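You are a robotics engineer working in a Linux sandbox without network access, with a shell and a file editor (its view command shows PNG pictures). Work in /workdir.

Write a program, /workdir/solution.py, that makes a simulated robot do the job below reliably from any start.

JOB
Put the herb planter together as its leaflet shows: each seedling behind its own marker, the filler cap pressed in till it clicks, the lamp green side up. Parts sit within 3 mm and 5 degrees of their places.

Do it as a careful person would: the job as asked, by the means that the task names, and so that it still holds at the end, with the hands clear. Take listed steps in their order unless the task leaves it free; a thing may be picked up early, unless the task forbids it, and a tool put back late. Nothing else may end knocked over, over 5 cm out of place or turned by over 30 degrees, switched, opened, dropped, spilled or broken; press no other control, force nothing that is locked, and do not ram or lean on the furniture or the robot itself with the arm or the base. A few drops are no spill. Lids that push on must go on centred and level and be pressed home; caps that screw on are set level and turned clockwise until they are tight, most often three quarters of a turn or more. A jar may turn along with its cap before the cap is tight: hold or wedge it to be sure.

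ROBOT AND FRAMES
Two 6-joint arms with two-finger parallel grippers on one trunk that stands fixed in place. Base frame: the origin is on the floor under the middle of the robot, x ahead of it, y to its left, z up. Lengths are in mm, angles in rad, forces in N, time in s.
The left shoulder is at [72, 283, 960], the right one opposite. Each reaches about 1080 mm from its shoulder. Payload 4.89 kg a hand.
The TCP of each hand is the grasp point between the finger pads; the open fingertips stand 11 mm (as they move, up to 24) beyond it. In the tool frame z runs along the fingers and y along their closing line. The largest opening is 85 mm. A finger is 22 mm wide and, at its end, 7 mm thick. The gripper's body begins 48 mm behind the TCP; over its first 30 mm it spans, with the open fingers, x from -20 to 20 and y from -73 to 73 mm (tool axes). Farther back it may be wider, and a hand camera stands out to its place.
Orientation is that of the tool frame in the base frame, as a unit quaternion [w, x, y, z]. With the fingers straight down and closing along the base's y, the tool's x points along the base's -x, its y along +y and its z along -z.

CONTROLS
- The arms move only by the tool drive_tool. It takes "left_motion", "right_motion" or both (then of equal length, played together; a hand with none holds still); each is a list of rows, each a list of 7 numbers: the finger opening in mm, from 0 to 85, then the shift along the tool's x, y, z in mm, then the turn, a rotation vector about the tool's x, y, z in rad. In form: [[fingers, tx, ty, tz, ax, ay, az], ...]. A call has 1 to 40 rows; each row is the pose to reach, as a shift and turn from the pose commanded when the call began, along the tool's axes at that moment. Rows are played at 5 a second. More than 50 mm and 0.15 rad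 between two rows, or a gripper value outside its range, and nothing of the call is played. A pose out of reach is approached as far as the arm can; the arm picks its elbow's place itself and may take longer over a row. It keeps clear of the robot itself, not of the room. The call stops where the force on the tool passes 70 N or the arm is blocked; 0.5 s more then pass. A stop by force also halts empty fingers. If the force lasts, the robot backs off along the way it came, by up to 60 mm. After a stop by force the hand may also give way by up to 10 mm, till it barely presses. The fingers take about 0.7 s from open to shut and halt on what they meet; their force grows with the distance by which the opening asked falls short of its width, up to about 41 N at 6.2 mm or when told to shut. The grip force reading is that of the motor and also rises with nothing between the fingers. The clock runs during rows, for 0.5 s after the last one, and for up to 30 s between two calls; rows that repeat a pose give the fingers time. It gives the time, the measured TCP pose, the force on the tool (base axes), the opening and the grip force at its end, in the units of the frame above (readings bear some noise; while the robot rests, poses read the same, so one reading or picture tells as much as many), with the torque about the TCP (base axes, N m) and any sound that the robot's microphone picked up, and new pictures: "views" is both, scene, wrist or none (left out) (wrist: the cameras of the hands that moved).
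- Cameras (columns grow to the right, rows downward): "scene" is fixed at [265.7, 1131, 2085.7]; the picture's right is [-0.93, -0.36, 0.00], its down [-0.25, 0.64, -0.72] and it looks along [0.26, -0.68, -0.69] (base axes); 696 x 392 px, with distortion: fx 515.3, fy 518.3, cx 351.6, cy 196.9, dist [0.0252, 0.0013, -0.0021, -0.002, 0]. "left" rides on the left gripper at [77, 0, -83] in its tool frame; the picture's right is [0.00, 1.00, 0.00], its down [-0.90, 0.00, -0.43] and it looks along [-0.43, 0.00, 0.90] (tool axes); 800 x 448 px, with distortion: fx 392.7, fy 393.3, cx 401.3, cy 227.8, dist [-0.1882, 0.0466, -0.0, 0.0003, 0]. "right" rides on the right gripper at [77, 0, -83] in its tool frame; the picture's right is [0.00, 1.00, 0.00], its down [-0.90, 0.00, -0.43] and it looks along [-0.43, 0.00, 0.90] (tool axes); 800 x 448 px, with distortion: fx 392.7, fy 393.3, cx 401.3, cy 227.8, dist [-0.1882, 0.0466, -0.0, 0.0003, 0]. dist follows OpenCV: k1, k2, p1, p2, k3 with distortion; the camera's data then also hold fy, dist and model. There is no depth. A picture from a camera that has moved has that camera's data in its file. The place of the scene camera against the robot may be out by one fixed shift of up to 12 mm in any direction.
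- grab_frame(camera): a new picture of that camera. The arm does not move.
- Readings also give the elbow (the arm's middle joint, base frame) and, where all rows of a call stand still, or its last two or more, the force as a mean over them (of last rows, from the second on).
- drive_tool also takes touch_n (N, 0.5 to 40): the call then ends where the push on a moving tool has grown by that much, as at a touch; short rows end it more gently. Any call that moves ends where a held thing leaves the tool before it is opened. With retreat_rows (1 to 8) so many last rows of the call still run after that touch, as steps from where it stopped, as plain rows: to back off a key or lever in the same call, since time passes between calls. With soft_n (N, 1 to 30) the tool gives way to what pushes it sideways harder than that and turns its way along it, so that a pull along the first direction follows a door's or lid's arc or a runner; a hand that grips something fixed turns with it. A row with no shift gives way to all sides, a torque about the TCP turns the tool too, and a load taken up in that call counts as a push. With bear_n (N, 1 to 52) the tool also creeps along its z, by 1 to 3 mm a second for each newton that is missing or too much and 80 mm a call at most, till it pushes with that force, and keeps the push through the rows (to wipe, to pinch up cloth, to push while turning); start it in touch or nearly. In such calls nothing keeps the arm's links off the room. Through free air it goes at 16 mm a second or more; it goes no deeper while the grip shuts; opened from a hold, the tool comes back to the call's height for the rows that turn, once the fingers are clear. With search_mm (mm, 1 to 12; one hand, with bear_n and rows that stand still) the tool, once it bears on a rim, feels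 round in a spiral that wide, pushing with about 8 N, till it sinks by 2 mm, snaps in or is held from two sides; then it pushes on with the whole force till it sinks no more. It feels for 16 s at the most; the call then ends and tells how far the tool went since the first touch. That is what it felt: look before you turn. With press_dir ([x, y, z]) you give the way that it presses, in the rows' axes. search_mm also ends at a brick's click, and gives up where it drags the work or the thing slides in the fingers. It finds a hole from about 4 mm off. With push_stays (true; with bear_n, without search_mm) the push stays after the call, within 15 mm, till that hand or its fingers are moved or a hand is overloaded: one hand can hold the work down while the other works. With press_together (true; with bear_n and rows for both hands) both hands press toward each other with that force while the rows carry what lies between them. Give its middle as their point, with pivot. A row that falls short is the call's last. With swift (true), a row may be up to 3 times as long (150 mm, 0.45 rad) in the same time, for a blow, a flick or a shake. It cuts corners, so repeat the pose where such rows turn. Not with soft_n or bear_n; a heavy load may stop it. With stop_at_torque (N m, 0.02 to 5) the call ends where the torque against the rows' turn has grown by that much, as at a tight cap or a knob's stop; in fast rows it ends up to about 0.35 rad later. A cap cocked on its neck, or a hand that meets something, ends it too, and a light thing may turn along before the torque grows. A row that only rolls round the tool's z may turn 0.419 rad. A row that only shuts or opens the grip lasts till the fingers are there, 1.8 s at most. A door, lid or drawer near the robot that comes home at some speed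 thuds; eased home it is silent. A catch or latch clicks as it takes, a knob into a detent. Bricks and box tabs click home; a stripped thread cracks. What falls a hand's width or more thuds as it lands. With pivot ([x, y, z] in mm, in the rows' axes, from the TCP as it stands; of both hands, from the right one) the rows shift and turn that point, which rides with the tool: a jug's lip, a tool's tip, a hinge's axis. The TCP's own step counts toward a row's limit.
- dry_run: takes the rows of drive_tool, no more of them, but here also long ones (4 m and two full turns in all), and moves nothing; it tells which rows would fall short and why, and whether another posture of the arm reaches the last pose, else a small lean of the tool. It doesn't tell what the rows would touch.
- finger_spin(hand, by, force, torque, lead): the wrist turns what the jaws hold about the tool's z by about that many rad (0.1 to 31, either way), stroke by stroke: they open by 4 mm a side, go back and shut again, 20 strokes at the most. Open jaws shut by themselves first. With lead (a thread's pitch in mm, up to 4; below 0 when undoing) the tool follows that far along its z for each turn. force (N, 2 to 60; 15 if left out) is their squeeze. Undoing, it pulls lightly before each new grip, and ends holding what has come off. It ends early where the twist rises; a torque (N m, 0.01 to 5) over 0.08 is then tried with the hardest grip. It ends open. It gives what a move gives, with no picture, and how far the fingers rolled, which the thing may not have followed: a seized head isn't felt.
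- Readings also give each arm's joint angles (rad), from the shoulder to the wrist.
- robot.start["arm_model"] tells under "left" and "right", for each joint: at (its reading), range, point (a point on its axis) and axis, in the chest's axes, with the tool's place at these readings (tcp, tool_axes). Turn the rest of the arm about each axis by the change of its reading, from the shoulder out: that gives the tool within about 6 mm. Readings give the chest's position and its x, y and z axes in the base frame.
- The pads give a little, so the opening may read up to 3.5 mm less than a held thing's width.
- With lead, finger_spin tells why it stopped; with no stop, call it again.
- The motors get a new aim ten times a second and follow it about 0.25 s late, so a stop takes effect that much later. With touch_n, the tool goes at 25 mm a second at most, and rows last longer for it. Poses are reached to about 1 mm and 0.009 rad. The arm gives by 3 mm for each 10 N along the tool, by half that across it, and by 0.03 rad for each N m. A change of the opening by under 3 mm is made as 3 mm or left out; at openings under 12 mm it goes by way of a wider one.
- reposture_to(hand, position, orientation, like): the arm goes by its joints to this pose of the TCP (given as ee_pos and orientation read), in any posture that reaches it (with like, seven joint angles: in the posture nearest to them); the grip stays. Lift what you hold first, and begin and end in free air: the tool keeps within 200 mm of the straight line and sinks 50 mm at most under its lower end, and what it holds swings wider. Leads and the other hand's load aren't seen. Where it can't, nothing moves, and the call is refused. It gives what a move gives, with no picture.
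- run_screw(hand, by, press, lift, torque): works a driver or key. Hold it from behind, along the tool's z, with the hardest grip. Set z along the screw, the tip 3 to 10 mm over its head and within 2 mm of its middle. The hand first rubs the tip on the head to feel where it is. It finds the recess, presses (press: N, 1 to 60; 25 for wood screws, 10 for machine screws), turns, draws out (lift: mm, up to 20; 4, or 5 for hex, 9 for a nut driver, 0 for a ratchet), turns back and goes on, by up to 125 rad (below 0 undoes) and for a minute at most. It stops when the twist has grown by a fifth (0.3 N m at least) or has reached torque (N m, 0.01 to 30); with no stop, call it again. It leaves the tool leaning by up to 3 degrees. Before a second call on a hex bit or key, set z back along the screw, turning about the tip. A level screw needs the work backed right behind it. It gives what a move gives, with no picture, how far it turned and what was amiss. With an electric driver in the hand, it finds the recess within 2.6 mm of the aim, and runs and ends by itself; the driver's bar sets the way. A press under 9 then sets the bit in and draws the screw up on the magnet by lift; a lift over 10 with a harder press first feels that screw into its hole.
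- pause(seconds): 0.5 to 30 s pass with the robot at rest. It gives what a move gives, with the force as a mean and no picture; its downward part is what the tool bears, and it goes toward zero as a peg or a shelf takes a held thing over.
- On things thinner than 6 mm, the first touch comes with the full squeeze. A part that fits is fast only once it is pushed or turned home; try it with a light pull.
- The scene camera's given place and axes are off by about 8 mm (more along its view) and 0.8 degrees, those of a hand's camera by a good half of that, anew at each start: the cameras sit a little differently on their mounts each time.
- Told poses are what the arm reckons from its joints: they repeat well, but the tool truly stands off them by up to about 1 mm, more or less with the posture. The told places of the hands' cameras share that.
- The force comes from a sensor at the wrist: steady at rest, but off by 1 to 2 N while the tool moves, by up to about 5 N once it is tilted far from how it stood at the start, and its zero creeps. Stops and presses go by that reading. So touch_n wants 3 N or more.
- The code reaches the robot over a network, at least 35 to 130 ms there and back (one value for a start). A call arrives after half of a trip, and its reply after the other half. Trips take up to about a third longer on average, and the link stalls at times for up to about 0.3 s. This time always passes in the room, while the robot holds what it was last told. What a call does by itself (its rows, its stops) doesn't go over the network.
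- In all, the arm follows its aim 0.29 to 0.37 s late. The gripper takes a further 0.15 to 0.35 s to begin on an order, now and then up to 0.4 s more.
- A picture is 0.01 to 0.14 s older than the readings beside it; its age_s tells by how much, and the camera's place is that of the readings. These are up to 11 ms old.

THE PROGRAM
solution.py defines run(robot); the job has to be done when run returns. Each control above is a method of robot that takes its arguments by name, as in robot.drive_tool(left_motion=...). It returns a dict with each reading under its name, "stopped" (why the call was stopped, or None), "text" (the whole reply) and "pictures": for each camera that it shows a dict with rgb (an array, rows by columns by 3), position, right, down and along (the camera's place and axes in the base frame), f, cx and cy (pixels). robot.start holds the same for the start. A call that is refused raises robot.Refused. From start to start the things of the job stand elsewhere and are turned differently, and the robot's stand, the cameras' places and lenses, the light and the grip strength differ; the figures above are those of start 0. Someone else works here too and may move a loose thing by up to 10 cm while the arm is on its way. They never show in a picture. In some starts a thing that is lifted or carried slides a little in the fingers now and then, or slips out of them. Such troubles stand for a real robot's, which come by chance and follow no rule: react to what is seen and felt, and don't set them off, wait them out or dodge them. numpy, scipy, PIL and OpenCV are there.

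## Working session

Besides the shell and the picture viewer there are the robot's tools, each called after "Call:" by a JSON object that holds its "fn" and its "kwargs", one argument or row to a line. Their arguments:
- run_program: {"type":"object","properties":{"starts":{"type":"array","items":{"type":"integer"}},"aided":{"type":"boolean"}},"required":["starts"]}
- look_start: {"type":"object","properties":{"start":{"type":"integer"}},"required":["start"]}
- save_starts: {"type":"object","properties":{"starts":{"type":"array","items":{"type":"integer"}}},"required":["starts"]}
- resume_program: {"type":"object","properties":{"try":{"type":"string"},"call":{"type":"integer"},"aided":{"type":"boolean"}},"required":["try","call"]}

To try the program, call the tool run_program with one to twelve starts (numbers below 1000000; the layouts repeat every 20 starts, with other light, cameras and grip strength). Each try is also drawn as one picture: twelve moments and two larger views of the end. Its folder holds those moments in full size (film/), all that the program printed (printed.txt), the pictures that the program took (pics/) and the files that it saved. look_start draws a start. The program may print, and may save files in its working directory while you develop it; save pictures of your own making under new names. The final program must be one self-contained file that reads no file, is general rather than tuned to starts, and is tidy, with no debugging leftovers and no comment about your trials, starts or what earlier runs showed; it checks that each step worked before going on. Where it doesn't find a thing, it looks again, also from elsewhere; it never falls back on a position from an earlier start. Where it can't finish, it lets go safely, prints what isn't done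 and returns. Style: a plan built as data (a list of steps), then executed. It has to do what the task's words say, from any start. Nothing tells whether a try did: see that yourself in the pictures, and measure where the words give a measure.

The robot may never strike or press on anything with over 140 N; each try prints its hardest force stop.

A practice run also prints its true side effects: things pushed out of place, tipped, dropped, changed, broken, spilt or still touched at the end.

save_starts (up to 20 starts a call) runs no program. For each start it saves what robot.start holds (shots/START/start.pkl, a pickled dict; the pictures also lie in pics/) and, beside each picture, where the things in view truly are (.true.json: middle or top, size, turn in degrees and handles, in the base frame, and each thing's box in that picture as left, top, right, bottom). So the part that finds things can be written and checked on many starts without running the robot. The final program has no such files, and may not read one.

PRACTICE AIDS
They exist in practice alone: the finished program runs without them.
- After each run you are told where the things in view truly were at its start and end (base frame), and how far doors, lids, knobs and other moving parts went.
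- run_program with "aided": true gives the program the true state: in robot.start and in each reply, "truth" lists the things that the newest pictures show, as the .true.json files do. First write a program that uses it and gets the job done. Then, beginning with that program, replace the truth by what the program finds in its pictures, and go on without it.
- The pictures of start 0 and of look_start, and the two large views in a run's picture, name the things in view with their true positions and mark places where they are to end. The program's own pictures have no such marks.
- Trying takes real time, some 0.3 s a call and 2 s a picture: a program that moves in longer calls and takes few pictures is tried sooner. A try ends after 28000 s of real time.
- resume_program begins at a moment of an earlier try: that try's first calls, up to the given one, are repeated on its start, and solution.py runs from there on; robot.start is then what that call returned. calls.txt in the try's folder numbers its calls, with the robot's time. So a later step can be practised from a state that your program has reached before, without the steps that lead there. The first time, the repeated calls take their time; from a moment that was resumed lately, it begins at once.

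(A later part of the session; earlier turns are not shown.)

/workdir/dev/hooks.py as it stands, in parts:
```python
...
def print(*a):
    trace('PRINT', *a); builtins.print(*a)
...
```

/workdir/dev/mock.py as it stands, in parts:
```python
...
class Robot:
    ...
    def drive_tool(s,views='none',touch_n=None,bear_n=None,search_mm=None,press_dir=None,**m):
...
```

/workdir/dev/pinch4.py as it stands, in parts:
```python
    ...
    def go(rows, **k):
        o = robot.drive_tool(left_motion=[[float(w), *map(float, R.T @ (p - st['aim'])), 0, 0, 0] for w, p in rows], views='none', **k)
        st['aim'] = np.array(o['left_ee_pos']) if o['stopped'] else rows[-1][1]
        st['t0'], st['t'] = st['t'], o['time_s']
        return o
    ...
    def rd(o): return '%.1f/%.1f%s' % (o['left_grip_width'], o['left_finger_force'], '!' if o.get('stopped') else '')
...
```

```bash
cd /workdir && for r in 031_start201 032_start201 033_start201 034_start201 035_start201 036_start201 037_start202 038_start202 039_start202 040_start201; do echo "== $r"; grep -E "^(TESTS|LIFT)" runs/$r/solution.py | cut -c1-400; cut -c1-520 runs/$r/trace.txt | head -6; done
```

```text
== 031_start201
== 032_start201
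== 033_start201
['stopped', 'text', 'taken', 'pictures'] taken {'position': array([597.8, 253.9, 916.7]), 'right': array([ 1.e-04,  1.e+00, -6.e-04]), 'down': array([9.049e-01, 2.000e-04, 4.256e-01]), 'along': array([ 4.256e-01, -5.000e-04, -9.049e-01]), 'f': 392.7, 'cx': 401.3, 'cy': 227.8, 'fy': 393.3, 'dist': array([-0.1882,  0.0466, -0.    ,  0.0003,  0.    ]), 'model': 'radial', 'age_s': 0.03}
0 1.60:32.0/1.5 3.40:32.0/2.0
1 1.70:32.0/1.2 3.50:32.0/1.9
2 1.60:32.0/1.7 3.40:32.0/1.6
3 1.50:31.7/1.7 3.40:31.7/2.3
4 1.50:31.2/2.4 3.50:31.2/2.3
== 034_start201
light 25 clean | 34.4/0.6 | 34.4/0.7 | 34.7/0.6 | 33.9/0.8 | 33.9/0.4 | 33.9/0.1 | 34.4/0.2 | 34.4/0.1 | 34.7/0.4 | 34.7/0.3 | 33.9/0.5 | 33.9/0.9 | 33.9/0.0 | 34.4/0.6 | 34.4/0.5 | 34.4/0.4 | 34.7/0.4 | 34.7/0.0 | 33.9/0.5 | 33.9/0.8
deep 4 EVENT | 28.8/5.8 | 29.1/5.2 | 29.1/4.8 | 32.3/15.5!(2.2) 28.0/7.3
rising 22 EVENT 31.2/1.8 | 31.7/2.0 | 32.0/2.2 | 32.0/1.8 | 31.2/2.4 | 31.7/1.7 | 32.0/1.3 | 31.2/1.9 | 31.2/2.2 | 31.7/2.7 | 31.7/1.7 | 32.0/1.8 | 31.7/1.9 | 32.0/2.0 | 31.2/2.0 | 31.7/1.9 | 32.0/0.8 | 31.7/1.5 | 31.7/0.9 | 31.7/0.0!(2.1) 31.7/0.8
== 035_start201
33.3 22 clean | 32.0/1.5 up 32.0/1.5 [(-1.0, 1)] | 32.0/1.2 up 32.0/1.1 | 33.3/1.1 up 33.3/0.9 | 33.6/1.0 up 33.3/0.2 [] | 33.3/0.0 up 33.3/0.0 | 33.3/0.0 up 33.3/0.1 | 33.3/0.0 up 33.3/0.1 [] | 33.3/0.0 up 33.3/0.0 | 33.3/0.1 up 33.3/0.1 | 33.3/0.1 up 33.3/0.1 [] | 33.3/0.1 up 33.3/0.1 | 32.8/0.1 up 32.8/0.0 | 32.8/0.0 up 32.8/0.0 [] | 32.8/0.0 up 32.8/0.0 | 32.8/0.2 up 32.8/0.0 | 32.8/0.1 up 32.8/0.0 [] | 32.8/0.0 up 32.8/0.1 | 32.8/0.1 up 32.8/0.0 | 33.9/0.1 up 33.9/0.0 [] | 33.9/0.0 up 33.9/0.1 | 33.9/0.2 up 33
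33.7 22 clean | 33.9/0.1 up 33.9/0.4 [(0.0, 1)] | 33.9/0.3 up 33.9/0.4 | 34.4/0.4 up 34.4/0.3 | 34.4/0.5 up 34.4/0.5 [(0.0, 0)] | 33.6/1.2 up 33.6/1.2 | 33.6/0.8 up 33.6/0.3 | 33.9/0.6 up 33.9/0.8 [(-1.0, 1)] | 33.9/1.0 up 33.9/0.6 | 33.9/0.4 up 33.9/0.0 | 34.4/0.5 up 34.4/0.2 [(-1.0, 1)] | 34.4/0.5 up 34.4/0.4 | 33.6/0.5 up 33.6/0.7 | 33.6/0.9 up 33.6/0.2 [(-3.0, 0)] | 33.9/1.3 up 33.9/1.2 | 33.9/0.6 up 33.9/0.8 | 34.4/0.4 up 34.4/0.7 [(0.0, 0)] | 33.6/1.3 up 33.6/0.9 | 33.6/0.7 up 33.6/0.9 | 33.9/0.8 up 33.9/0.8 
34.3 10 clean | 34.4/0.7 up 34.4/0.4 [(0.0, 1)] | 34.7/0.7 up 34.7/0.8 | 34.7/1.0 up 34.7/0.5 | 34.7/0.3 up 34.7/0.4 [(0.0, 0)] | 34.7/0.8 up 34.7/0.1 | 34.7/0.2 up 34.7/0.1 | 34.4/1.3 up 34.4/0.0 [(-66.0, 0)] | 34.7/0.8 up 34.7/0.7 | 34.7/0.2 up 34.7/1.0 | 34.7/0.2 up 34.7/0.1 [(-66.0, 0)]
== 036_start201
32.6 30 events 1 | 32.8/1.1 up 32.8/1.0 [(1.0, 1)] | 33.3/0.1!(2.0) 33.3/0.2 | 33.3/0.0 | 33.3/0.4 | 33.3/0.0 up 33.3/0.1 [(-64.0, 0)] | 33.3/0.0 | 33.3/0.2 | 33.3/0.0 | 33.3/0.1 up 33.3/0.1 [(-64.0, 0)] | 33.3/0.1 | 33.3/0.1 | 33.3/0.2 | 33.3/0.1 up 33.3/0.0 [(-64.0, 0)] | 32.3/0.4 | 32.8/0.0 | 32.8/0.6 | 32.8/0.1 up 32.8/0.1 [(1.0, 0)] | 33.3/0.7 | 33.3/0.7 | 33.3/0.2 | 33.3/0.5 up 33.3/0.0 [(-64.0, 0)] | 33.3/0.1 | 33.3/0.0 | 33.3/0.1 | 33.3/0.0 up 33.3/0.0 [(-64.0, 0)] | 33.3/0.1 | 33.3/0.1 | 33.3/0.0 | 33.3/0.
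32.6 27 events 2 | 32.8/1.0 up 32.8/0.8 [(1.0, 1)] | 32.8/0.9 | 33.3/1.1 | 31.7/1.7 | 32.8/1.1 up 32.8/0.8 [(2.0, 0)] | 31.7/1.9 | 32.0/1.7 | 33.3/0.7 | 32.0/1.3 up 32.0/1.8 [(0.0, 0)] | 33.3/0.7 | 31.7/1.7 | 32.8/0.4 | 32.8/1.0 up 32.8/0.0 [(-64.0, 0)] | 33.3/0.7 | 32.8/1.3 | 33.6/1.3 | 33.3/2.6 up 32.8/0.1 [(-64.0, 0)] | 33.3/0.8 | 33.3/1.6 | 32.8/2.5 | 33.6/1.9 up 32.8/0.1 [(-64.0, 0)] | 31.2/1.1 | 31.2/1.4 | 31.2/2.0 | 32.3/1.1!(1.6) 32.8/1.4 | 32.8/1.1 | 33.9/0.0!(1.7) 33.9/0.0
32.6 30 events 1 | 31.7/1.7 up 31.7/2.0 [(2.0, 0)] | 32.8/1.2 | 33.3/1.2 | 32.0/1.7 | 33.3/0.5 up 33.3/0.7 [(2.0, 0)] | 31.7/1.9 | 32.8/1.1 | 33.3/1.2 | 31.7/1.8 up 31.7/1.9 [(2.0, 1)] | 32.8/1.3 | 33.6/0.1!(2.1) 33.6/0.1 | 32.8/0.0 | 33.3/0.6 up 32.8/0.7 [(2.0, 1)] | 33.3/0.1 | 33.3/0.7 | 33.3/0.3 | 33.3/0.0 up 33.3/0.0 [(-64.0, 0)] | 33.3/0.0 | 33.3/0.3 | 33.3/0.2 | 33.3/0.7 up 33.3/0.1 [(-64.0, 0)] | 33.3/0.0 | 33.3/0.0 | 33.3/0.3 | 33.3/0.3 up 33.3/0.1 [(-64.0, 0)] | 33.3/0.0 | 33.3/0.0 | 33.3/0.2 | 33.3/0.2 up
== 037_start202
33.5 3 events 2 | 32.0/0.6 up 32.0/1.4 [(2.0, 0)] | 33.6/0.0!(2.1) 34.0/0.4 | 34.0/0.0!(2.0) 34.4/1.0
33.5 8 events 2 | 33.6/1.0 up 33.6/0.8 [(2.0, 0)] | 34.0/0.1 | 34.0/1.0 up 34.0/0.8 | 34.0/0.1!(2.0) 34.4/0.6 | 33.6/0.4 up 33.6/0.2 | 33.6/0.3 | 34.0/0.8 up 34.0/1.4 [(1.0, 0)] | 34.4/1.2!(1.9) 34.0/0.3
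33.5 2 events 2 | 34.0/0.1!(2.1) 34.0/0.3 | 34.0/0.1!(2.3) 34.0/0.6
== 038_start202
0 1.50:32.4/1.6 4.70:32.4/1.7
1 1.50:32.4/1.0 4.60:32.4/1.3
2 1.60:32.4/1.4 4.80:32.4/1.3
3 1.50:32.4/1.3 4.60:32.4/1.0
4 1.60:32.4/0.9 4.80:32.4/1.1
5 1.70:32.4/0.9 4.90:32.0/1.4
== 039_start202
31.5+0.7 22 events 0 | 32.4/1.0 | 32.4/0.7 | 32.8/1.2 | 32.4/1.0 | 32.8/0.7 | 32.4/0.9 | 32.0/1.1 | 32.4/1.0 | 32.0/0.9 | 32.8/1.1 | 32.0/1.8 | 32.8/1.1 | 32.4/1.1 | 32.0/1.4 | 32.4/1.2 | 32.0/1.6 | 32.4/1.5 | 32.4/1.8 | 32.8/1.6 | 32.4/1.4 | 32.8/0.8 | 32.4/1.3
31.5+1.1 22 events 0 | 32.8/1.0 | 32.4/1.7 | 32.8/1.0 | 32.4/1.0 | 32.0/1.2 | 32.4/1.0 | 32.0/0.9 | 32.4/0.9 | 32.0/0.8 | 32.4/1.2 | 32.0/1.3 | 32.4/0.7 | 32.0/1.3 | 32.4/1.2 | 32.0/1.2 | 32.4/1.2 | 32.0/1.4 | 32.4/1.2 | 32.0/1.3 | 32.4/0.9 | 32.0/1.0 | 32.4/1.1
31+0.7 22 events 0 | 32.0/1.6 | 32.0/1.2 | 31.6/2.0 | 32.4/1.4 | 32.0/1.3 | 31.6/1.8 | 32.4/1.5 | 32.0/1.8 | 31.6/1.4 | 32.4/1.5 | 32.0/1.2 | 31.6/1.9 | 32.4/1.8 | 32.0/1.4 | 31.6/1.8 | 32.4/1.4 | 32.0/1.6 | 31.6/2.2 | 32.4/1.4 | 32.0/1.3 | 31.6/1.8 | 32.4/1.5
== 040_start201
31+0.7 18 events 0 | 30.7/2.6 30.7/2.1 up 30.7/2.5 [(1.0, 1)] | 31.2/2.2 31.2/2.8 | 31.7/2.6 31.7/2.6 | 32.0/2.1 32.0/1.8 | 31.7/2.0 31.7/2.3 | 32.0/1.9 32.0/2.2 | 31.7/1.6 31.7/2.4 up 31.7/2.3 [(0.0, 1)] | 32.0/1.4 32.0/1.7 | 31.7/1.9 31.7/2.1 | 32.0/2.0 32.0/2.6 | 31.7/2.3 31.7/2.0 | 32.0/1.8 32.0/2.2 | 31.7/2.3 31.7/2.6 up 31.7/1.9 [(1.0, 0)] | 32.0/1.7 32.0/1.8 | 31.2/2.5 31.2/2.6 | 31.7/2.3 31.7/1.7 | 30.7/2.8 30.7/2.8 | 32.0/1.6 32.0/1.6
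30.5+0.7 18 events 0 | 31.7/1.7 31.7/2.4 up 31.7/2.1 [(1.0, 0)] | 31.2/1.9 31.2/2.4 | 29.6/3.5 29.6/4.5 | 31.2/2.5 31.2/2.4 | 31.7/2.2 31.7/1.9 | 31.2/2.1 31.2/2.2 | 31.7/1.5 31.7/1.9 up 31.7/1.8 [(1.0, 0)] | 31.7/2.4 31.7/2.5 | 31.2/3.1 31.2/2.5 | 30.4/3.0 30.4/3.3 | 30.7/2.7 30.7/3.3 | 31.2/2.6 31.2/2.4 | 31.7/1.6 31.7/1.7 up 31.7/1.5 [(0.0, 1)] | 31.2/2.9 31.2/3.0 | 31.7/1.8 31.7/2.0 | 31.2/2.4 31.2/2.0 | 30.4/3.9 30.4/3.5 | 31.7/1.8 31.7/1.3
30+0.8 18 events 0 | 29.6/3.9 29.6/3.7 up 29.6/4.0 [(0.0, 0)] | 30.1/3.6 30.1/3.5 | 30.7/2.8 30.7/3.4 | 30.1/3.8 30.1/4.1 | 30.7/2.7 30.7/2.9 | 29.6/4.3 29.6/4.3 | 31.2/2.0 31.2/2.4 up 31.2/2.2 [(1.0, 1)] | 30.7/3.2 30.7/2.5 | 29.6/4.5 29.6/4.0 | 31.2/2.5 31.2/2.9 | 30.7/2.9 30.7/2.6 | 31.2/3.0 31.2/2.1 | 30.7/2.7 30.7/2.8 up 30.7/2.3 [(0.0, 1)] | 30.7/3.2 30.7/3.1 | 30.1/3.5 30.1/3.8 | 30.7/3.0 30.7/3.0 | 30.1/4.5 30.1/3.8 | 30.7/3.2 30.7/2.9cut: runs/031_start201/trace.txt: No such file or directory
```

```bash
cd /workdir && cp dev/pinch4.py solution.py && cat >> solution.py <<'EOF'
PLUGS = (0, 1, 2)
def plug(robot, go, st, spot, rng, rd, f, n):
    Z = np.array([0, 0, 1.0])
    out = []
    for k in range(8):
        p = spot + rng.uniform(-1, 1, 3) * [1, 0.8, 0.5]
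        go([(47, st['aim'])] + [(47, p)] * 1)
        a = (31, 30.3, 31)[n]
        o = robot.drive_tool(left_motion=[[a, 0, 0, 0, 0, 0, 0.05 * (-1) ** k]], views='none')
        out.append('%.1f:%s' % (o['time_s'] - st['t'], rd(o)))
        for _ in range(2):
            o = robot.pause(seconds=0.5); st['t'] = o['time_s']; out.append(rd(o))
        o = go([(o['left_grip_width'] if n < 2 else a, p)] * 3); out.append('%.1f:%s |' % (o['time_s'] - st['t0'], rd(o)))
    print(n, *out, file=f); f.flush()
    go([(47, st['aim'])] * 3)
    return True
EOF
```

```text
(no output)
```

Call:
{"fn": "run_program", "kwargs": {
  "starts": [401,406,102],
  "aided": true
}}

```text
start 401: the program ran to its end; ended at 185 s after 134 calls; force stops 0; side effects: herb plug sage broken; herb plug dill broken; herb plug mint broken; picture: runs/052_start401/film.png
truly, at the start (base frame, mm): planter trough middle [790.0, 50.0, 787.0], turned -90.0 degrees; water-level float middle [820.0, -370.0, 811.0], turned -90.0 degrees; planter deck middle [790.0, -205.0, 772.0], turned 0.0 degrees; net cup middle [675.0, 330.0, 785.0], turned -90.0 degrees; sage seedling middle [675.0, 255.0, 814.0], turned -90.0 degrees; sage marker middle [675.0, 410.0, 785.0], turned -90.0 degrees; net cup middle [750.0, 330.0, 785.0], turned -90.0 degrees; dill seedling middle [750.0, 255.0, 812.0], turned -90.0 degrees; dill marker middle [750.0, 410.0, 785.0], turned -90.0 degrees; net cup middle [1014.0, 385.0, 777.0], turned -29.0 degrees; mint seedling middle [825.0, 255.0, 810.0], turned -90.0 degrees; mint marker middle [825.0, 410.0, 785.0], turned -90.0 degrees; lamp post middle [665.0, -370.0, 857.0], turned -90.0 degrees; lamp post middle [735.0, -370.0, 857.0], turned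 -90.0 degrees; grow lamp middle [790.0, -317.0, 778.0], turned 0.0 degrees; filler cap middle [905.0, -367.0, 767.0], turned 0.0 degrees
truly, at the end (base frame, mm): planter trough middle [790.0, 50.0, 787.0], turned -90.0 degrees; water-level float middle [820.0, -370.0, 811.0], turned -90.0 degrees; planter deck middle [790.0, -205.0, 772.0], turned 0.0 degrees; net cup middle [675.0, 330.0, 785.0], turned -90.0 degrees; sage seedling middle [675.0, 255.0, 814.0], turned -90.0 degrees; sage marker middle [675.0, 410.0, 785.0], turned -90.0 degrees; net cup middle [750.0, 330.0, 785.0], turned -90.0 degrees; dill seedling middle [750.0, 255.0, 812.0], turned -91.0 degrees; dill marker middle [750.0, 410.0, 785.0], turned -90.0 degrees; net cup middle [1014.0, 385.0, 777.0], turned -29.0 degrees; mint seedling middle [825.0, 255.0, 810.0], turned -89.0 degrees; mint marker middle [825.0, 410.0, 785.0], turned -90.0 degrees; lamp post middle [665.0, -370.0, 857.0], turned -90.0 degrees; lamp post middle [735.0, -370.0, 857.0], turned -90.0 degrees; grow lamp middle [790.0, -317.0, 778.0], turned 0.0 degrees; filler cap middle [905.0, -367.0, 767.0], turned 0.0 degrees

start 406: the program ran to its end; ended at 194 s after 134 calls; force stops 0; side effects: herb plug dill broken; herb plug mint broken; picture: runs/052_start406/film.png
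truly, at the start (base frame, mm): planter trough middle [790.0, 0.0, 787.0], turned -90.0 degrees; water-level float middle [820.0, -420.0, 811.0], turned -90.0 degrees; planter deck middle [790.0, -255.0, 772.0], turned 0.0 degrees; net cup middle [675.0, 280.0, 785.0], turned -90.0 degrees; sage seedling middle [675.0, 205.0, 814.0], turned -90.0 degrees; sage marker middle [675.0, 360.0, 785.0], turned -90.0 degrees; net cup middle [750.0, 280.0, 785.0], turned -90.0 degrees; dill seedling middle [750.0, 205.0, 812.0], turned -90.0 degrees; dill marker middle [750.0, 360.0, 785.0], turned -90.0 degrees; net cup middle [825.0, 280.0, 785.0], turned -90.0 degrees; mint seedling middle [825.0, 205.0, 810.0], turned -90.0 degrees; mint marker middle [825.0, 360.0, 785.0], turned -90.0 degrees; lamp post middle [665.0, -420.0, 857.0], turned -90.0 degrees; lamp post middle [735.0, -420.0, 857.0], turned -90.0 degrees; grow lamp middle [790.0, -367.0, 778.0], turned 0.0 degrees; filler cap middle [905.0, -417.0, 767.0], turned 0.0 degrees
truly, at the end (base frame, mm): planter trough middle [790.0, 0.0, 787.0], turned -90.0 degrees; water-level float middle [820.0, -420.0, 811.0], turned -90.0 degrees; planter deck middle [790.0, -255.0, 772.0], turned 0.0 degrees; net cup middle [675.0, 280.0, 785.0], turned -90.0 degrees; sage seedling middle [675.0, 205.0, 814.0], turned -91.0 degrees; sage marker middle [675.0, 360.0, 785.0], turned -90.0 degrees; net cup middle [750.0, 280.0, 785.0], turned -90.0 degrees; dill seedling middle [750.0, 205.0, 812.0], turned -88.0 degrees; dill marker middle [750.0, 360.0, 785.0], turned -90.0 degrees; net cup middle [825.0, 280.0, 785.0], turned -90.0 degrees; mint seedling middle [825.0, 205.0, 810.0], turned -91.0 degrees; mint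 marker middle [825.0, 360.0, 785.0], turned -90.0 degrees; lamp post middle [665.0, -420.0, 857.0], turned -90.0 degrees; lamp post middle [735.0, -420.0, 857.0], turned -90.0 degrees; grow lamp middle [790.0, -367.0, 778.0], turned 0.0 degrees; filler cap middle [905.0, -417.0, 767.0], turned 0.0 degrees

start 102: the program ran to its end; ended at 175 s after 134 calls; force stops 0; side effects: herb plug sage broken; herb plug dill broken; herb plug mint broken; picture: runs/052_start102/film.png
truly, at the start (base frame, mm): planter trough middle [790.0, 50.0, 787.0], turned -90.0 degrees; water-level float middle [820.0, -370.0, 811.0], turned -90.0 degrees; planter deck middle [790.0, -205.0, 772.0], turned 0.0 degrees; net cup middle [675.0, 330.0, 785.0], turned -90.0 degrees; sage seedling middle [675.0, 255.0, 814.0], turned -90.0 degrees; sage marker middle [675.0, 410.0, 785.0], turned -90.0 degrees; net cup middle [750.0, 330.0, 785.0], turned -90.0 degrees; dill seedling middle [750.0, 255.0, 812.0], turned -90.0 degrees; dill marker middle [750.0, 410.0, 785.0], turned -90.0 degrees; net cup middle [920.0, 309.0, 777.0], turned -134.0 degrees; mint seedling middle [825.0, 255.0, 810.0], turned -90.0 degrees; mint marker middle [825.0, 410.0, 785.0], turned -90.0 degrees; lamp post middle [665.0, -370.0, 857.0], turned -90.0 degrees; lamp post middle [735.0, -370.0, 857.0], turned -90.0 degrees; grow lamp middle [790.0, -317.0, 778.0], turned 0.0 degrees; filler cap middle [905.0, -367.0, 767.0], turned 0.0 degrees
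truly, at the end (base frame, mm): planter trough middle [790.0, 50.0, 787.0], turned -90.0 degrees; water-level float middle [820.0, -370.0, 811.0], turned -90.0 degrees; planter deck middle [790.0, -205.0, 772.0], turned 0.0 degrees; net cup middle [675.0, 330.0, 785.0], turned -90.0 degrees; sage seedling middle [675.0, 255.0, 814.0], turned -89.0 degrees; sage marker middle [675.0, 410.0, 785.0], turned -90.0 degrees; net cup middle [750.0, 330.0, 785.0], turned -90.0 degrees; dill seedling middle [750.0, 255.0, 812.0], turned -91.0 degrees; dill marker middle [750.0, 410.0, 785.0], turned -90.0 degrees; net cup middle [920.0, 309.0, 777.0], turned -134.0 degrees; mint seedling middle [825.0, 255.0, 810.0], turned -89.0 degrees; mint marker middle [825.0, 410.0, 785.0], turned -90.0 degrees; lamp post middle [665.0, -370.0, 857.0], turned -90.0 degrees; lamp post middle [735.0, -370.0, 857.0], turned -90.0 degrees; grow lamp middle [790.0, -317.0, 778.0], turned 0.0 degrees; filler cap middle [905.0, -367.0, 767.0], turned 0.0 degrees
```

```bash
cd /workdir && for s in 401 406 102; do echo $s; cat runs/052_start$s/trace.txt; done
```

```text
401
0 1.5:31.3/2.3 31.3/2.1 31.3/2.7 1.3:31.3/2.1 | 1.5:32.0/2.3 32.0/2.4 32.0/1.8 1.3:32.0/2.4 | 1.5:31.3/2.4 31.3/2.9 31.3/2.4 1.3:31.3/2.7 | 1.5:32.0/2.3 32.0/1.9 32.0/2.0 1.3:32.0/1.4 | 1.5:25.2/12.7 31.3/0.0 31.6/0.9 1.4:31.6/0.5 | 1.5:31.6/0.6 31.6/0.6 31.6/0.0 1.3:31.6/0.2 | 1.5:31.6/0.1 31.6/0.1 31.6/0.0 1.3:31.6/0.1 | 1.5:31.6/0.0 31.6/0.1 31.6/0.3 1.3:31.6/0.0 |
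1 1.5:30.3/3.5 30.3/3.5 30.3/4.1 1.3:30.3/3.7 | 1.5:31.3/2.9 31.3/2.8 31.3/3.0 1.3:31.3/2.9 | 1.5:30.3/3.7 30.3/3.6 30.3/4.2 1.3:30.3/3.8 | 1.5:31.3/3.0 31.3/2.9 31.3/3.3 1.3:31.3/2.5 | 1.5:24.8/12.9 31.3/0.7 31.3/0.5 1.3:31.3/0.7 | 1.5:30.3/0.7 30.3/1.0 30.3/1.2 1.3:30.3/0.2 | 1.5:30.3/0.8 30.3/0.9 30.3/1.2 1.3:30.3/0.8 | 1.5:30.9/0.6 30.9/0.6 30.9/0.2 1.4:30.9/0.7 |
2 1.9:31.3/0.0! 31.6/0.6 31.6/0.6 0.6:31.6/0.8! | 1.5:31.6/0.0 31.6/0.5 31.6/0.6 1.4:31.6/0.6 | 1.5:31.6/0.5 31.6/0.5 31.6/0.3 1.3:31.6/0.5 | 1.5:30.9/0.6 30.9/0.1 30.9/0.4 1.3:30.9/0.3 | 1.5:31.3/0.6 31.3/0.4 30.9/0.7 1.3:30.9/0.3 | 1.5:31.3/0.8 31.3/0.4 31.3/0.9 1.3:31.3/0.5 | 1.5:31.3/0.5 31.3/0.3 31.3/0.8 1.3:31.3/1.2 | 1.5:31.6/0.8 31.6/0.5 31.6/1.0 1.3:31.6/0.3 |
406
0 1.6:30.3/2.6 30.3/2.5 30.3/2.7 1.3:30.3/2.8 | 1.7:30.9/2.7 30.9/2.6 30.9/2.4 1.4:30.9/2.4 | 1.7:30.3/2.1 30.3/2.4 30.3/2.4 1.4:30.3/2.5 | 1.7:31.3/2.3 31.3/3.0 31.3/2.6 1.4:31.3/2.2 | 1.7:31.6/0.8 31.6/2.3 31.6/1.7 1.4:31.6/1.4 | 1.6:30.3/3.2 30.3/2.5 30.3/3.2 1.4:30.3/2.8 | 1.6:31.6/1.6 31.6/1.4 31.6/1.2 1.4:31.6/1.7 | 1.7:30.9/2.3 30.9/2.6 30.9/2.6 1.3:30.9/2.3 |
1 1.6:30.9/0.0 30.9/0.3 30.9/0.7 1.4:30.9/0.7 | 1.6:30.9/0.8 31.3/0.5 31.3/0.6 1.4:31.3/0.7 | 1.6:29.9/0.7 29.9/0.7 29.9/0.7 1.4:29.9/1.2 | 1.7:30.3/1.0 30.3/0.1 30.3/0.6 1.4:30.3/0.4 | 1.7:30.3/0.4 30.3/0.6 30.3/0.8 1.4:30.3/0.4 | 1.7:30.3/0.1 30.3/0.8 30.3/0.5 1.4:30.3/0.2 | 1.7:30.9/0.7 30.9/0.3 30.9/0.6 1.4:30.9/0.6 | 1.6:30.9/0.3 30.9/0.2 30.9/1.3 1.4:30.9/0.6 |
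2 1.7:31.6/2.0 31.6/1.5 31.6/2.0 1.4:31.6/2.4 | 1.7:31.3/0.7 31.3/0.7 31.3/0.6 0.6:31.3/0.8! | 1.7:31.6/0.6 31.6/0.4 31.6/0.3 1.4:31.6/1.0 | 1.6:31.6/0.1 31.6/0.6 31.6/0.5 1.4:31.6/0.7 | 1.6:31.6/0.3 31.6/0.1 31.6/0.8 1.4:31.6/0.3 | 1.6:30.9/0.8 30.9/1.1 30.9/0.5 1.4:30.9/0.3 | 1.6:30.9/1.1 30.9/0.3 30.9/0.1 1.3:30.9/0.3 | 1.7:31.3/0.5 31.3/0.3 31.3/0.4 1.4:31.3/1.1 |
102
0 1.5:31.8/1.1 34.6/0.1 31.5/1.5 1.2:31.5/1.4 | 1.5:25.2/14.6 31.1/1.0 30.8/0.6 0.6:30.8/1.0! | 1.5:31.1/1.2 31.1/0.5 31.1/0.6 1.3:31.1/0.3 | 1.5:31.1/1.0 31.1/1.0 31.1/0.8 1.2:31.1/0.4 | 1.5:31.5/0.2 31.5/1.0 31.5/0.2 1.3:31.5/0.5 | 1.5:31.5/0.4 31.5/0.5 31.5/0.5 1.2:31.5/0.4 | 1.4:31.5/0.8 31.5/0.4 31.5/0.2 1.3:31.5/0.5 | 1.5:30.8/0.5 30.8/0.2 30.8/0.1 1.2:30.8/0.7 |
1 1.5:30.8/2.4 30.8/2.5 30.8/2.4 1.3:30.8/2.5 | 1.5:31.1/2.4 32.5/0.0 30.1/0.9 0.5:30.1/0.5! | 1.5:30.4/0.6 30.4/1.0 30.4/1.2 1.2:30.4/0.2 | 1.5:30.4/0.6 30.4/0.4 30.4/0.7 1.4:30.4/0.0 | 1.4:30.8/0.7 30.8/0.0 30.8/0.7 1.3:30.8/0.4 | 1.5:30.8/0.4 30.8/0.8 30.8/0.9 1.2:30.8/0.8 | 1.4:28.7/0.8 28.7/1.4 28.7/1.7 1.2:28.7/1.5 | 1.5:30.8/0.5 30.8/0.2 31.1/0.3 1.3:30.8/0.8 |
2 1.5:31.5/1.9 31.5/1.9 31.5/1.8 1.2:31.5/1.6 | 1.4:30.4/3.2 30.4/3.4 30.4/3.7 1.3:30.4/3.4 | 1.5:31.5/2.1 31.5/1.3 31.5/1.6 1.2:31.5/1.7 | 1.4:25.9/17.3 31.5/0.1 31.5/0.8 0.5:31.5/0.6! | 1.5:31.5/0.5 31.5/0.4 31.5/0.4 1.3:31.5/0.7 | 1.5:30.8/0.5 30.8/0.6 30.8/0.3 1.2:30.8/0.2 | 1.5:31.1/0.2 31.1/0.6 31.1/0.5 1.3:31.1/0.4 | 1.4:31.1/0.6 31.1/0.5 31.1/0.5 1.2:31.1/0.3 |
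```

```bash
cd /workdir && cp dev/pinch4.py solution.py && cat >> solution.py <<'EOF'
PLUGS = (0, 1, 2)
def plug(robot, go, st, spot, rng, rd, f, n):
    Z = np.array([0, 0, 1.0])
    out = []
    if n == 0:
        o = go([(60, st['aim'])]); out.append(rd(o))
        for d in (1.0, 1.3, 1.6, 2.0, 2.5, 1.6, 2.0, 2.5):
            a = o['left_grip_width'] - d
            o = go([(a, st['aim'])] * 2); out.append('-%.1f>%s' % (d, rd(o)))
        print('air', *out, file=f); out = []
    for k in range(6):
        p = spot + rng.uniform(-1, 1, 3) * [1, 0.8, 0.5]
        go([(47, st['aim'])] + [(47, p)] * 1)
        o = go([((37.0, 37.6, 36.3)[n], p)]); out.append(rd(o))
        for _ in range(4):
            if o['left_grip_width'] < 32.5: break
            a = o['left_grip_width'] - 2
            o = go([(a, p)] * 2); out.append('%.1f:%s' % (o['time_s'] - st['t0'], rd(o)))
        o = go([(a, p)] * 3); out.append('%s |' % rd(o))
    print(n, *out, file=f); f.flush()
    go([(47, st['aim'])] * 3)
    return True
EOF
```

```text
(no output)
```

Call:
{"fn": "run_program", "kwargs": {
  "starts": [401,406,102],
  "aided": true
}}

```text
start 401: the program ran to its end; ended at 188 s after 143 calls; force stops 0; side effects: none; picture: runs/053_start401/film.png
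truly, at the start (base frame, mm): planter trough middle [790.0, 50.0, 787.0], turned -90.0 degrees; water-level float middle [820.0, -370.0, 811.0], turned -90.0 degrees; planter deck middle [790.0, -205.0, 772.0], turned 0.0 degrees; net cup middle [675.0, 330.0, 785.0], turned -90.0 degrees; sage seedling middle [675.0, 255.0, 814.0], turned -90.0 degrees; sage marker middle [675.0, 410.0, 785.0], turned -90.0 degrees; net cup middle [750.0, 330.0, 785.0], turned -90.0 degrees; dill seedling middle [750.0, 255.0, 812.0], turned -90.0 degrees; dill marker middle [750.0, 410.0, 785.0], turned -90.0 degrees; net cup middle [1014.0, 385.0, 777.0], turned -29.0 degrees; mint seedling middle [825.0, 255.0, 810.0], turned -90.0 degrees; mint marker middle [825.0, 410.0, 785.0], turned -90.0 degrees; lamp post middle [665.0, -370.0, 857.0], turned -90.0 degrees; lamp post middle [735.0, -370.0, 857.0], turned -90.0 degrees; grow lamp middle [790.0, -317.0, 778.0], turned 0.0 degrees; filler cap middle [905.0, -367.0, 767.0], turned 0.0 degrees
truly, at the end (base frame, mm): planter trough middle [790.0, 50.0, 787.0], turned -90.0 degrees; water-level float middle [820.0, -370.0, 811.0], turned -90.0 degrees; planter deck middle [790.0, -205.0, 772.0], turned 0.0 degrees; net cup middle [675.0, 330.0, 785.0], turned -90.0 degrees; sage seedling middle [675.0, 255.0, 814.0], turned -90.0 degrees; sage marker middle [675.0, 410.0, 785.0], turned -90.0 degrees; net cup middle [750.0, 330.0, 785.0], turned -90.0 degrees; dill seedling middle [750.0, 255.0, 812.0], turned -90.0 degrees; dill marker middle [750.0, 410.0, 785.0], turned -90.0 degrees; net cup middle [1014.0, 385.0, 777.0], turned -29.0 degrees; mint seedling middle [825.0, 255.0, 810.0], turned -90.0 degrees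; mint marker middle [825.0, 410.0, 785.0], turned -90.0 degrees; lamp post middle [665.0, -370.0, 857.0], turned -90.0 degrees; lamp post middle [735.0, -370.0, 857.0], turned -90.0 degrees; grow lamp middle [790.0, -317.0, 778.0], turned 0.0 degrees; filler cap middle [905.0, -367.0, 767.0], turned 0.0 degrees

start 406: the program ran to its end; ended at 184 s after 123 calls; force stops 0; side effects: none; picture: runs/053_start406/film.png
truly, at the start (base frame, mm): planter trough middle [790.0, 0.0, 787.0], turned -90.0 degrees; water-level float middle [820.0, -420.0, 811.0], turned -90.0 degrees; planter deck middle [790.0, -255.0, 772.0], turned 0.0 degrees; net cup middle [675.0, 280.0, 785.0], turned -90.0 degrees; sage seedling middle [675.0, 205.0, 814.0], turned -90.0 degrees; sage marker middle [675.0, 360.0, 785.0], turned -90.0 degrees; net cup middle [750.0, 280.0, 785.0], turned -90.0 degrees; dill seedling middle [750.0, 205.0, 812.0], turned -90.0 degrees; dill marker middle [750.0, 360.0, 785.0], turned -90.0 degrees; net cup middle [825.0, 280.0, 785.0], turned -90.0 degrees; mint seedling middle [825.0, 205.0, 810.0], turned -90.0 degrees; mint marker middle [825.0, 360.0, 785.0], turned -90.0 degrees; lamp post middle [665.0, -420.0, 857.0], turned -90.0 degrees; lamp post middle [735.0, -420.0, 857.0], turned -90.0 degrees; grow lamp middle [790.0, -367.0, 778.0], turned 0.0 degrees; filler cap middle [905.0, -417.0, 767.0], turned 0.0 degrees
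truly, at the end (base frame, mm): planter trough middle [790.0, 0.0, 787.0], turned -90.0 degrees; water-level float middle [820.0, -420.0, 811.0], turned -90.0 degrees; planter deck middle [790.0, -255.0, 772.0], turned 0.0 degrees; net cup middle [675.0, 280.0, 785.0], turned -90.0 degrees; sage seedling middle [675.0, 205.0, 814.0], turned -90.0 degrees; sage marker middle [675.0, 360.0, 785.0], turned -90.0 degrees; net cup middle [750.0, 280.0, 785.0], turned -90.0 degrees; dill seedling middle [750.0, 205.0, 812.0], turned -90.0 degrees; dill marker middle [750.0, 360.0, 785.0], turned -90.0 degrees; net cup middle [825.0, 280.0, 785.0], turned -90.0 degrees; mint seedling middle [825.0, 205.0, 810.0], turned -90.0 degrees; mint marker middle [825.0, 360.0, 785.0], turned -90.0 degrees; lamp post middle [665.0, -420.0, 857.0], turned -90.0 degrees; lamp post middle [735.0, -420.0, 857.0], turned -90.0 degrees; grow lamp middle [790.0, -367.0, 778.0], turned 0.0 degrees; filler cap middle [905.0, -417.0, 767.0], turned 0.0 degrees

start 102: the program ran to its end; ended at 173 s after 125 calls; force stops 0; side effects: herb plug dill broken; picture: runs/053_start102/film.png
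truly, at the start (base frame, mm): planter trough middle [790.0, 50.0, 787.0], turned -90.0 degrees; water-level float middle [820.0, -370.0, 811.0], turned -90.0 degrees; planter deck middle [790.0, -205.0, 772.0], turned 0.0 degrees; net cup middle [675.0, 330.0, 785.0], turned -90.0 degrees; sage seedling middle [675.0, 255.0, 814.0], turned -90.0 degrees; sage marker middle [675.0, 410.0, 785.0], turned -90.0 degrees; net cup middle [750.0, 330.0, 785.0], turned -90.0 degrees; dill seedling middle [750.0, 255.0, 812.0], turned -90.0 degrees; dill marker middle [750.0, 410.0, 785.0], turned -90.0 degrees; net cup middle [920.0, 309.0, 777.0], turned -134.0 degrees; mint seedling middle [825.0, 255.0, 810.0], turned -90.0 degrees; mint marker middle [825.0, 410.0, 785.0], turned -90.0 degrees; lamp post middle [665.0, -370.0, 857.0], turned -90.0 degrees; lamp post middle [735.0, -370.0, 857.0], turned -90.0 degrees; grow lamp middle [790.0, -317.0, 778.0], turned 0.0 degrees; filler cap middle [905.0, -367.0, 767.0], turned 0.0 degrees
truly, at the end (base frame, mm): planter trough middle [790.0, 50.0, 787.0], turned -90.0 degrees; water-level float middle [820.0, -370.0, 811.0], turned -90.0 degrees; planter deck middle [790.0, -205.0, 772.0], turned 0.0 degrees; net cup middle [675.0, 330.0, 785.0], turned -90.0 degrees; sage seedling middle [675.0, 255.0, 814.0], turned -90.0 degrees; sage marker middle [675.0, 410.0, 785.0], turned -90.0 degrees; net cup middle [750.0, 330.0, 785.0], turned -90.0 degrees; dill seedling middle [750.0, 255.0, 812.0], turned -90.0 degrees; dill marker middle [750.0, 410.0, 785.0], turned -90.0 degrees; net cup middle [920.0, 309.0, 777.0], turned -134.0 degrees; mint seedling middle [825.0, 255.0, 810.0], turned -90.0 degrees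; mint marker middle [825.0, 410.0, 785.0], turned -90.0 degrees; lamp post middle [665.0, -370.0, 857.0], turned -90.0 degrees; lamp post middle [735.0, -370.0, 857.0], turned -90.0 degrees; grow lamp middle [790.0, -317.0, 778.0], turned 0.0 degrees; filler cap middle [905.0, -367.0, 767.0], turned 0.0 degrees
```

```bash
cd /workdir && for s in 401 406 102; do echo $s; cat runs/053_start$s/trace.txt; done
```

```text
401
air 60.5/0.0 -1.0>60.5/0.1 -1.3>60.5/0.1 -1.6>60.5/0.0 -2.0>60.5/0.1 -2.5>57.1/0.1 -1.6>57.1/0.1 -2.0>54.4/0.1 -2.5>51.3/0.0
0 37.1/0.1 1.7:34.3/0.9 1.3:32.0/1.9 32.0/1.9 | 36.7/0.1 1.7:34.0/0.7 1.3:32.0/2.2 32.0/2.3 | 37.7/0.0 1.1:37.7/0.1 1.1:37.7/0.1 1.1:37.7/0.0 1.1:37.7/0.1 37.7/0.0 | 37.7/0.0 1.1:37.7/0.0 1.1:37.7/0.0 1.1:37.7/0.2 1.1:37.7/0.0 37.7/0.1 | 37.7/0.0 1.1:37.7/0.1 1.1:37.7/0.0 1.1:37.7/0.1 1.1:37.7/0.0 37.7/0.0 | 37.7/0.0 1.1:37.7/0.1 1.1:37.7/0.1 1.1:37.7/0.0 1.1:37.7/0.1 37.7/0.0 |
1 37.7/0.0 1.1:37.7/0.1 1.2:37.7/0.1 1.0:37.7/0.1 1.2:37.7/0.2 37.7/0.1 | 37.7/0.0 1.1:37.7/0.0 1.1:37.7/0.1 1.1:37.7/0.1 1.1:37.7/0.0 37.7/0.1 | 37.7/0.0 1.1:37.7/0.0 1.1:37.7/0.0 1.1:37.7/0.2 1.1:37.7/0.0 37.7/0.0 | 37.7/0.0 1.1:37.7/0.0 1.1:37.7/0.0 1.1:37.7/0.0 1.1:37.7/0.1 37.7/0.1 | 37.7/0.1 1.1:37.7/0.0 1.1:37.7/0.1 1.1:37.7/0.0 1.1:37.7/0.0 37.7/0.1 | 37.7/0.0 1.1:37.7/0.1 1.2:37.7/0.0 1.1:37.7/0.1 1.1:37.7/0.1 37.7/0.0 |
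2 36.4/0.0 1.7:34.0/0.9 1.5:31.6/2.2 31.6/2.4 | 36.4/0.1 1.1:36.4/0.0 1.1:36.4/0.0 1.1:36.4/0.1 1.2:36.4/0.0 36.4/0.0 | 36.4/0.1 1.1:36.4/0.1 1.1:36.4/0.0 1.1:36.4/0.0 1.1:36.4/0.1 36.4/0.1 | 36.4/0.1 1.1:36.4/0.1 1.1:36.4/0.0 1.1:36.4/0.0 1.2:36.4/0.0 36.4/0.1 | 36.4/0.2 1.1:36.4/0.1 1.1:36.4/0.1 1.1:36.4/0.0 1.1:36.4/0.0 36.4/0.1 | 36.4/0.0 1.1:36.4/0.0 1.1:36.4/0.1 1.1:36.4/0.0 1.1:36.4/0.1 36.4/0.0 |
406
air 60.5/0.1 -1.0>60.5/0.0 -1.3>60.5/0.1 -1.6>60.5/0.0 -2.0>60.5/0.1 -2.5>57.1/0.1 -1.6>57.1/0.1 -2.0>54.4/0.0 -2.5>51.3/0.1
0 37.1/0.1 1.2:34.3/0.4 1.6:32.0/0.9 32.0/1.5 | 36.7/0.1 1.2:34.0/1.0 1.6:31.6/1.7 31.6/1.1 | 37.1/0.0 1.9:34.3/0.0 1.6:32.0/0.9 32.0/1.4 | 36.7/0.2 1.8:34.0/0.8 1.6:31.6/1.6 31.6/1.8 | 37.1/0.1 1.2:34.3/0.2 1.6:32.0/1.4 32.0/1.3 | 36.7/0.0 1.9:34.0/0.4 1.6:31.6/1.3 31.6/1.4 |
1 37.1/0.1 1.9:34.7/0.4 1.6:32.0/1.4 32.0/1.4 | 38.1/0.1 1.2:38.1/0.1 1.1:38.1/0.0 1.2:38.1/0.0 1.2:38.1/0.2 38.1/0.1 | 38.1/0.0 1.2:38.1/0.1 1.2:38.1/0.1 1.2:38.1/0.1 1.2:38.1/0.1 38.1/0.1 | 38.1/0.0 1.2:38.1/0.0 1.2:38.1/0.0 1.2:38.1/0.1 1.2:38.1/0.0 38.1/0.2 | 38.1/0.2 1.2:38.1/0.0 1.2:38.1/0.1 1.2:38.1/0.1 1.2:38.1/0.1 38.1/0.2 | 38.1/0.1 1.2:38.1/0.2 1.2:38.1/0.1 1.2:38.1/0.0 1.2:38.1/0.0 38.1/0.1 |
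2 36.7/0.1 1.9:34.0/0.4 1.6:31.6/1.3 31.6/1.5 | 36.4/0.0 1.2:33.7/0.7 1.6:31.3/2.0 31.3/2.0 | 36.0/0.0 1.8:33.3/1.3 1.6:31.3/1.9 31.3/2.4 | 36.7/0.1 1.9:34.0/0.2 1.4:31.6/1.5 31.6/1.2 | 36.4/0.1 1.2:33.7/0.7 1.4:31.3/2.2 31.3/1.3 | 36.0/0.0 1.8:33.3/0.7 1.6:30.9/2.2 30.9/2.5 |
102
air 60.5/0.1 -1.0>60.5/0.0 -1.3>60.5/0.2 -1.6>60.5/0.1 -2.0>60.5/0.1 -2.5>57.0/0.1 -1.6>57.0/0.0 -2.0>54.2/0.0 -2.5>51.1/0.1
0 37.1/0.1 1.6:34.3/0.4 1.5:31.8/1.5 31.8/1.6 | 36.8/0.1 1.7:33.9/1.0 1.5:31.5/1.5 31.5/1.2 | 37.4/0.1 1.7:34.6/0.6 1.2:31.8/1.4 31.8/1.5 | 36.8/0.1 1.0:33.9/0.6 1.5:31.8/1.2 31.8/1.7 | 36.4/0.1 1.7:33.9/0.8 1.0:26.2/14.4! 32.9/0.3 | 37.4/0.1 1.7:34.3/0.0 1.0:31.5/0.4 31.5/0.8 |
1 37.4/0.0 1.6:34.6/0.1 1.5:32.5/1.3 1.8:31.1/2.1 31.1/2.1 | 37.4/0.1 1.7:34.6/0.4 1.2:32.5/1.4 2.2:30.8/0.1! 31.1/0.4 | 38.1/0.1 1.1:38.1/0.0 1.0:38.1/0.0 1.1:38.1/0.0 1.0:38.1/0.0 38.1/0.1 | 38.1/0.0 1.0:38.1/0.0 1.1:38.1/0.2 1.1:38.1/0.0 1.0:38.1/0.0 38.1/0.0 | 38.1/0.1 1.0:38.1/0.0 1.0:38.1/0.0 1.1:38.1/0.0 1.1:38.1/0.1 38.1/0.1 | 38.1/0.0 1.0:38.1/0.0 1.0:38.1/0.1 1.1:38.1/0.1 1.1:38.1/0.0 38.1/0.1 |
2 36.0/0.2 1.0:36.0/0.0 1.1:36.0/0.0 1.0:36.0/0.0 1.1:36.0/0.0 36.0/0.1 | 36.8/0.1 1.6:33.9/0.2 1.5:31.5/1.9 31.5/1.3 | 36.4/0.0 1.1:33.6/0.5 1.5:31.5/2.1 31.5/2.2 | 36.0/0.0 1.7:33.6/0.8 1.8:31.8/0.0! 31.8/0.5 | 36.0/0.1 1.0:33.2/0.1 1.7:30.4/1.4 30.4/1.0 | 36.4/0.0 1.7:33.2/0.1 1.7:30.8/0.7 30.8/1.3 |
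```

```bash
cd /workdir && cp dev/pinch4.py solution.py && cat >> solution.py <<'EOF'
PLUGS = (0, 1, 2)
def plug(robot, go, st, spot, rng, rd, f, n):
    Z = np.array([0, 0, 1.0])
    out = []
    for k in range(11):
        p = spot + rng.uniform(-1, 1, 3) * [1, 0.8, 0.5]
        go([(47, p)])
        o = go([((34.3, 34.3, 34.6)[n], p)] * 2); out.append(rd(o))
        a = o['left_grip_width'] - (2.4, 2.6, 2.4)[n]
        o = go([(a, p)] * 2); out.append('%.1f:%s' % (o['time_s'] - st['t0'], rd(o)))
        o = go([(a, p)] * 1); out.append('%s |' % rd(o))
    print(n, *out, file=f); f.flush()
    go([(47, st['aim'])] * 3)
    return True
EOF
```

```text
(no output)
```

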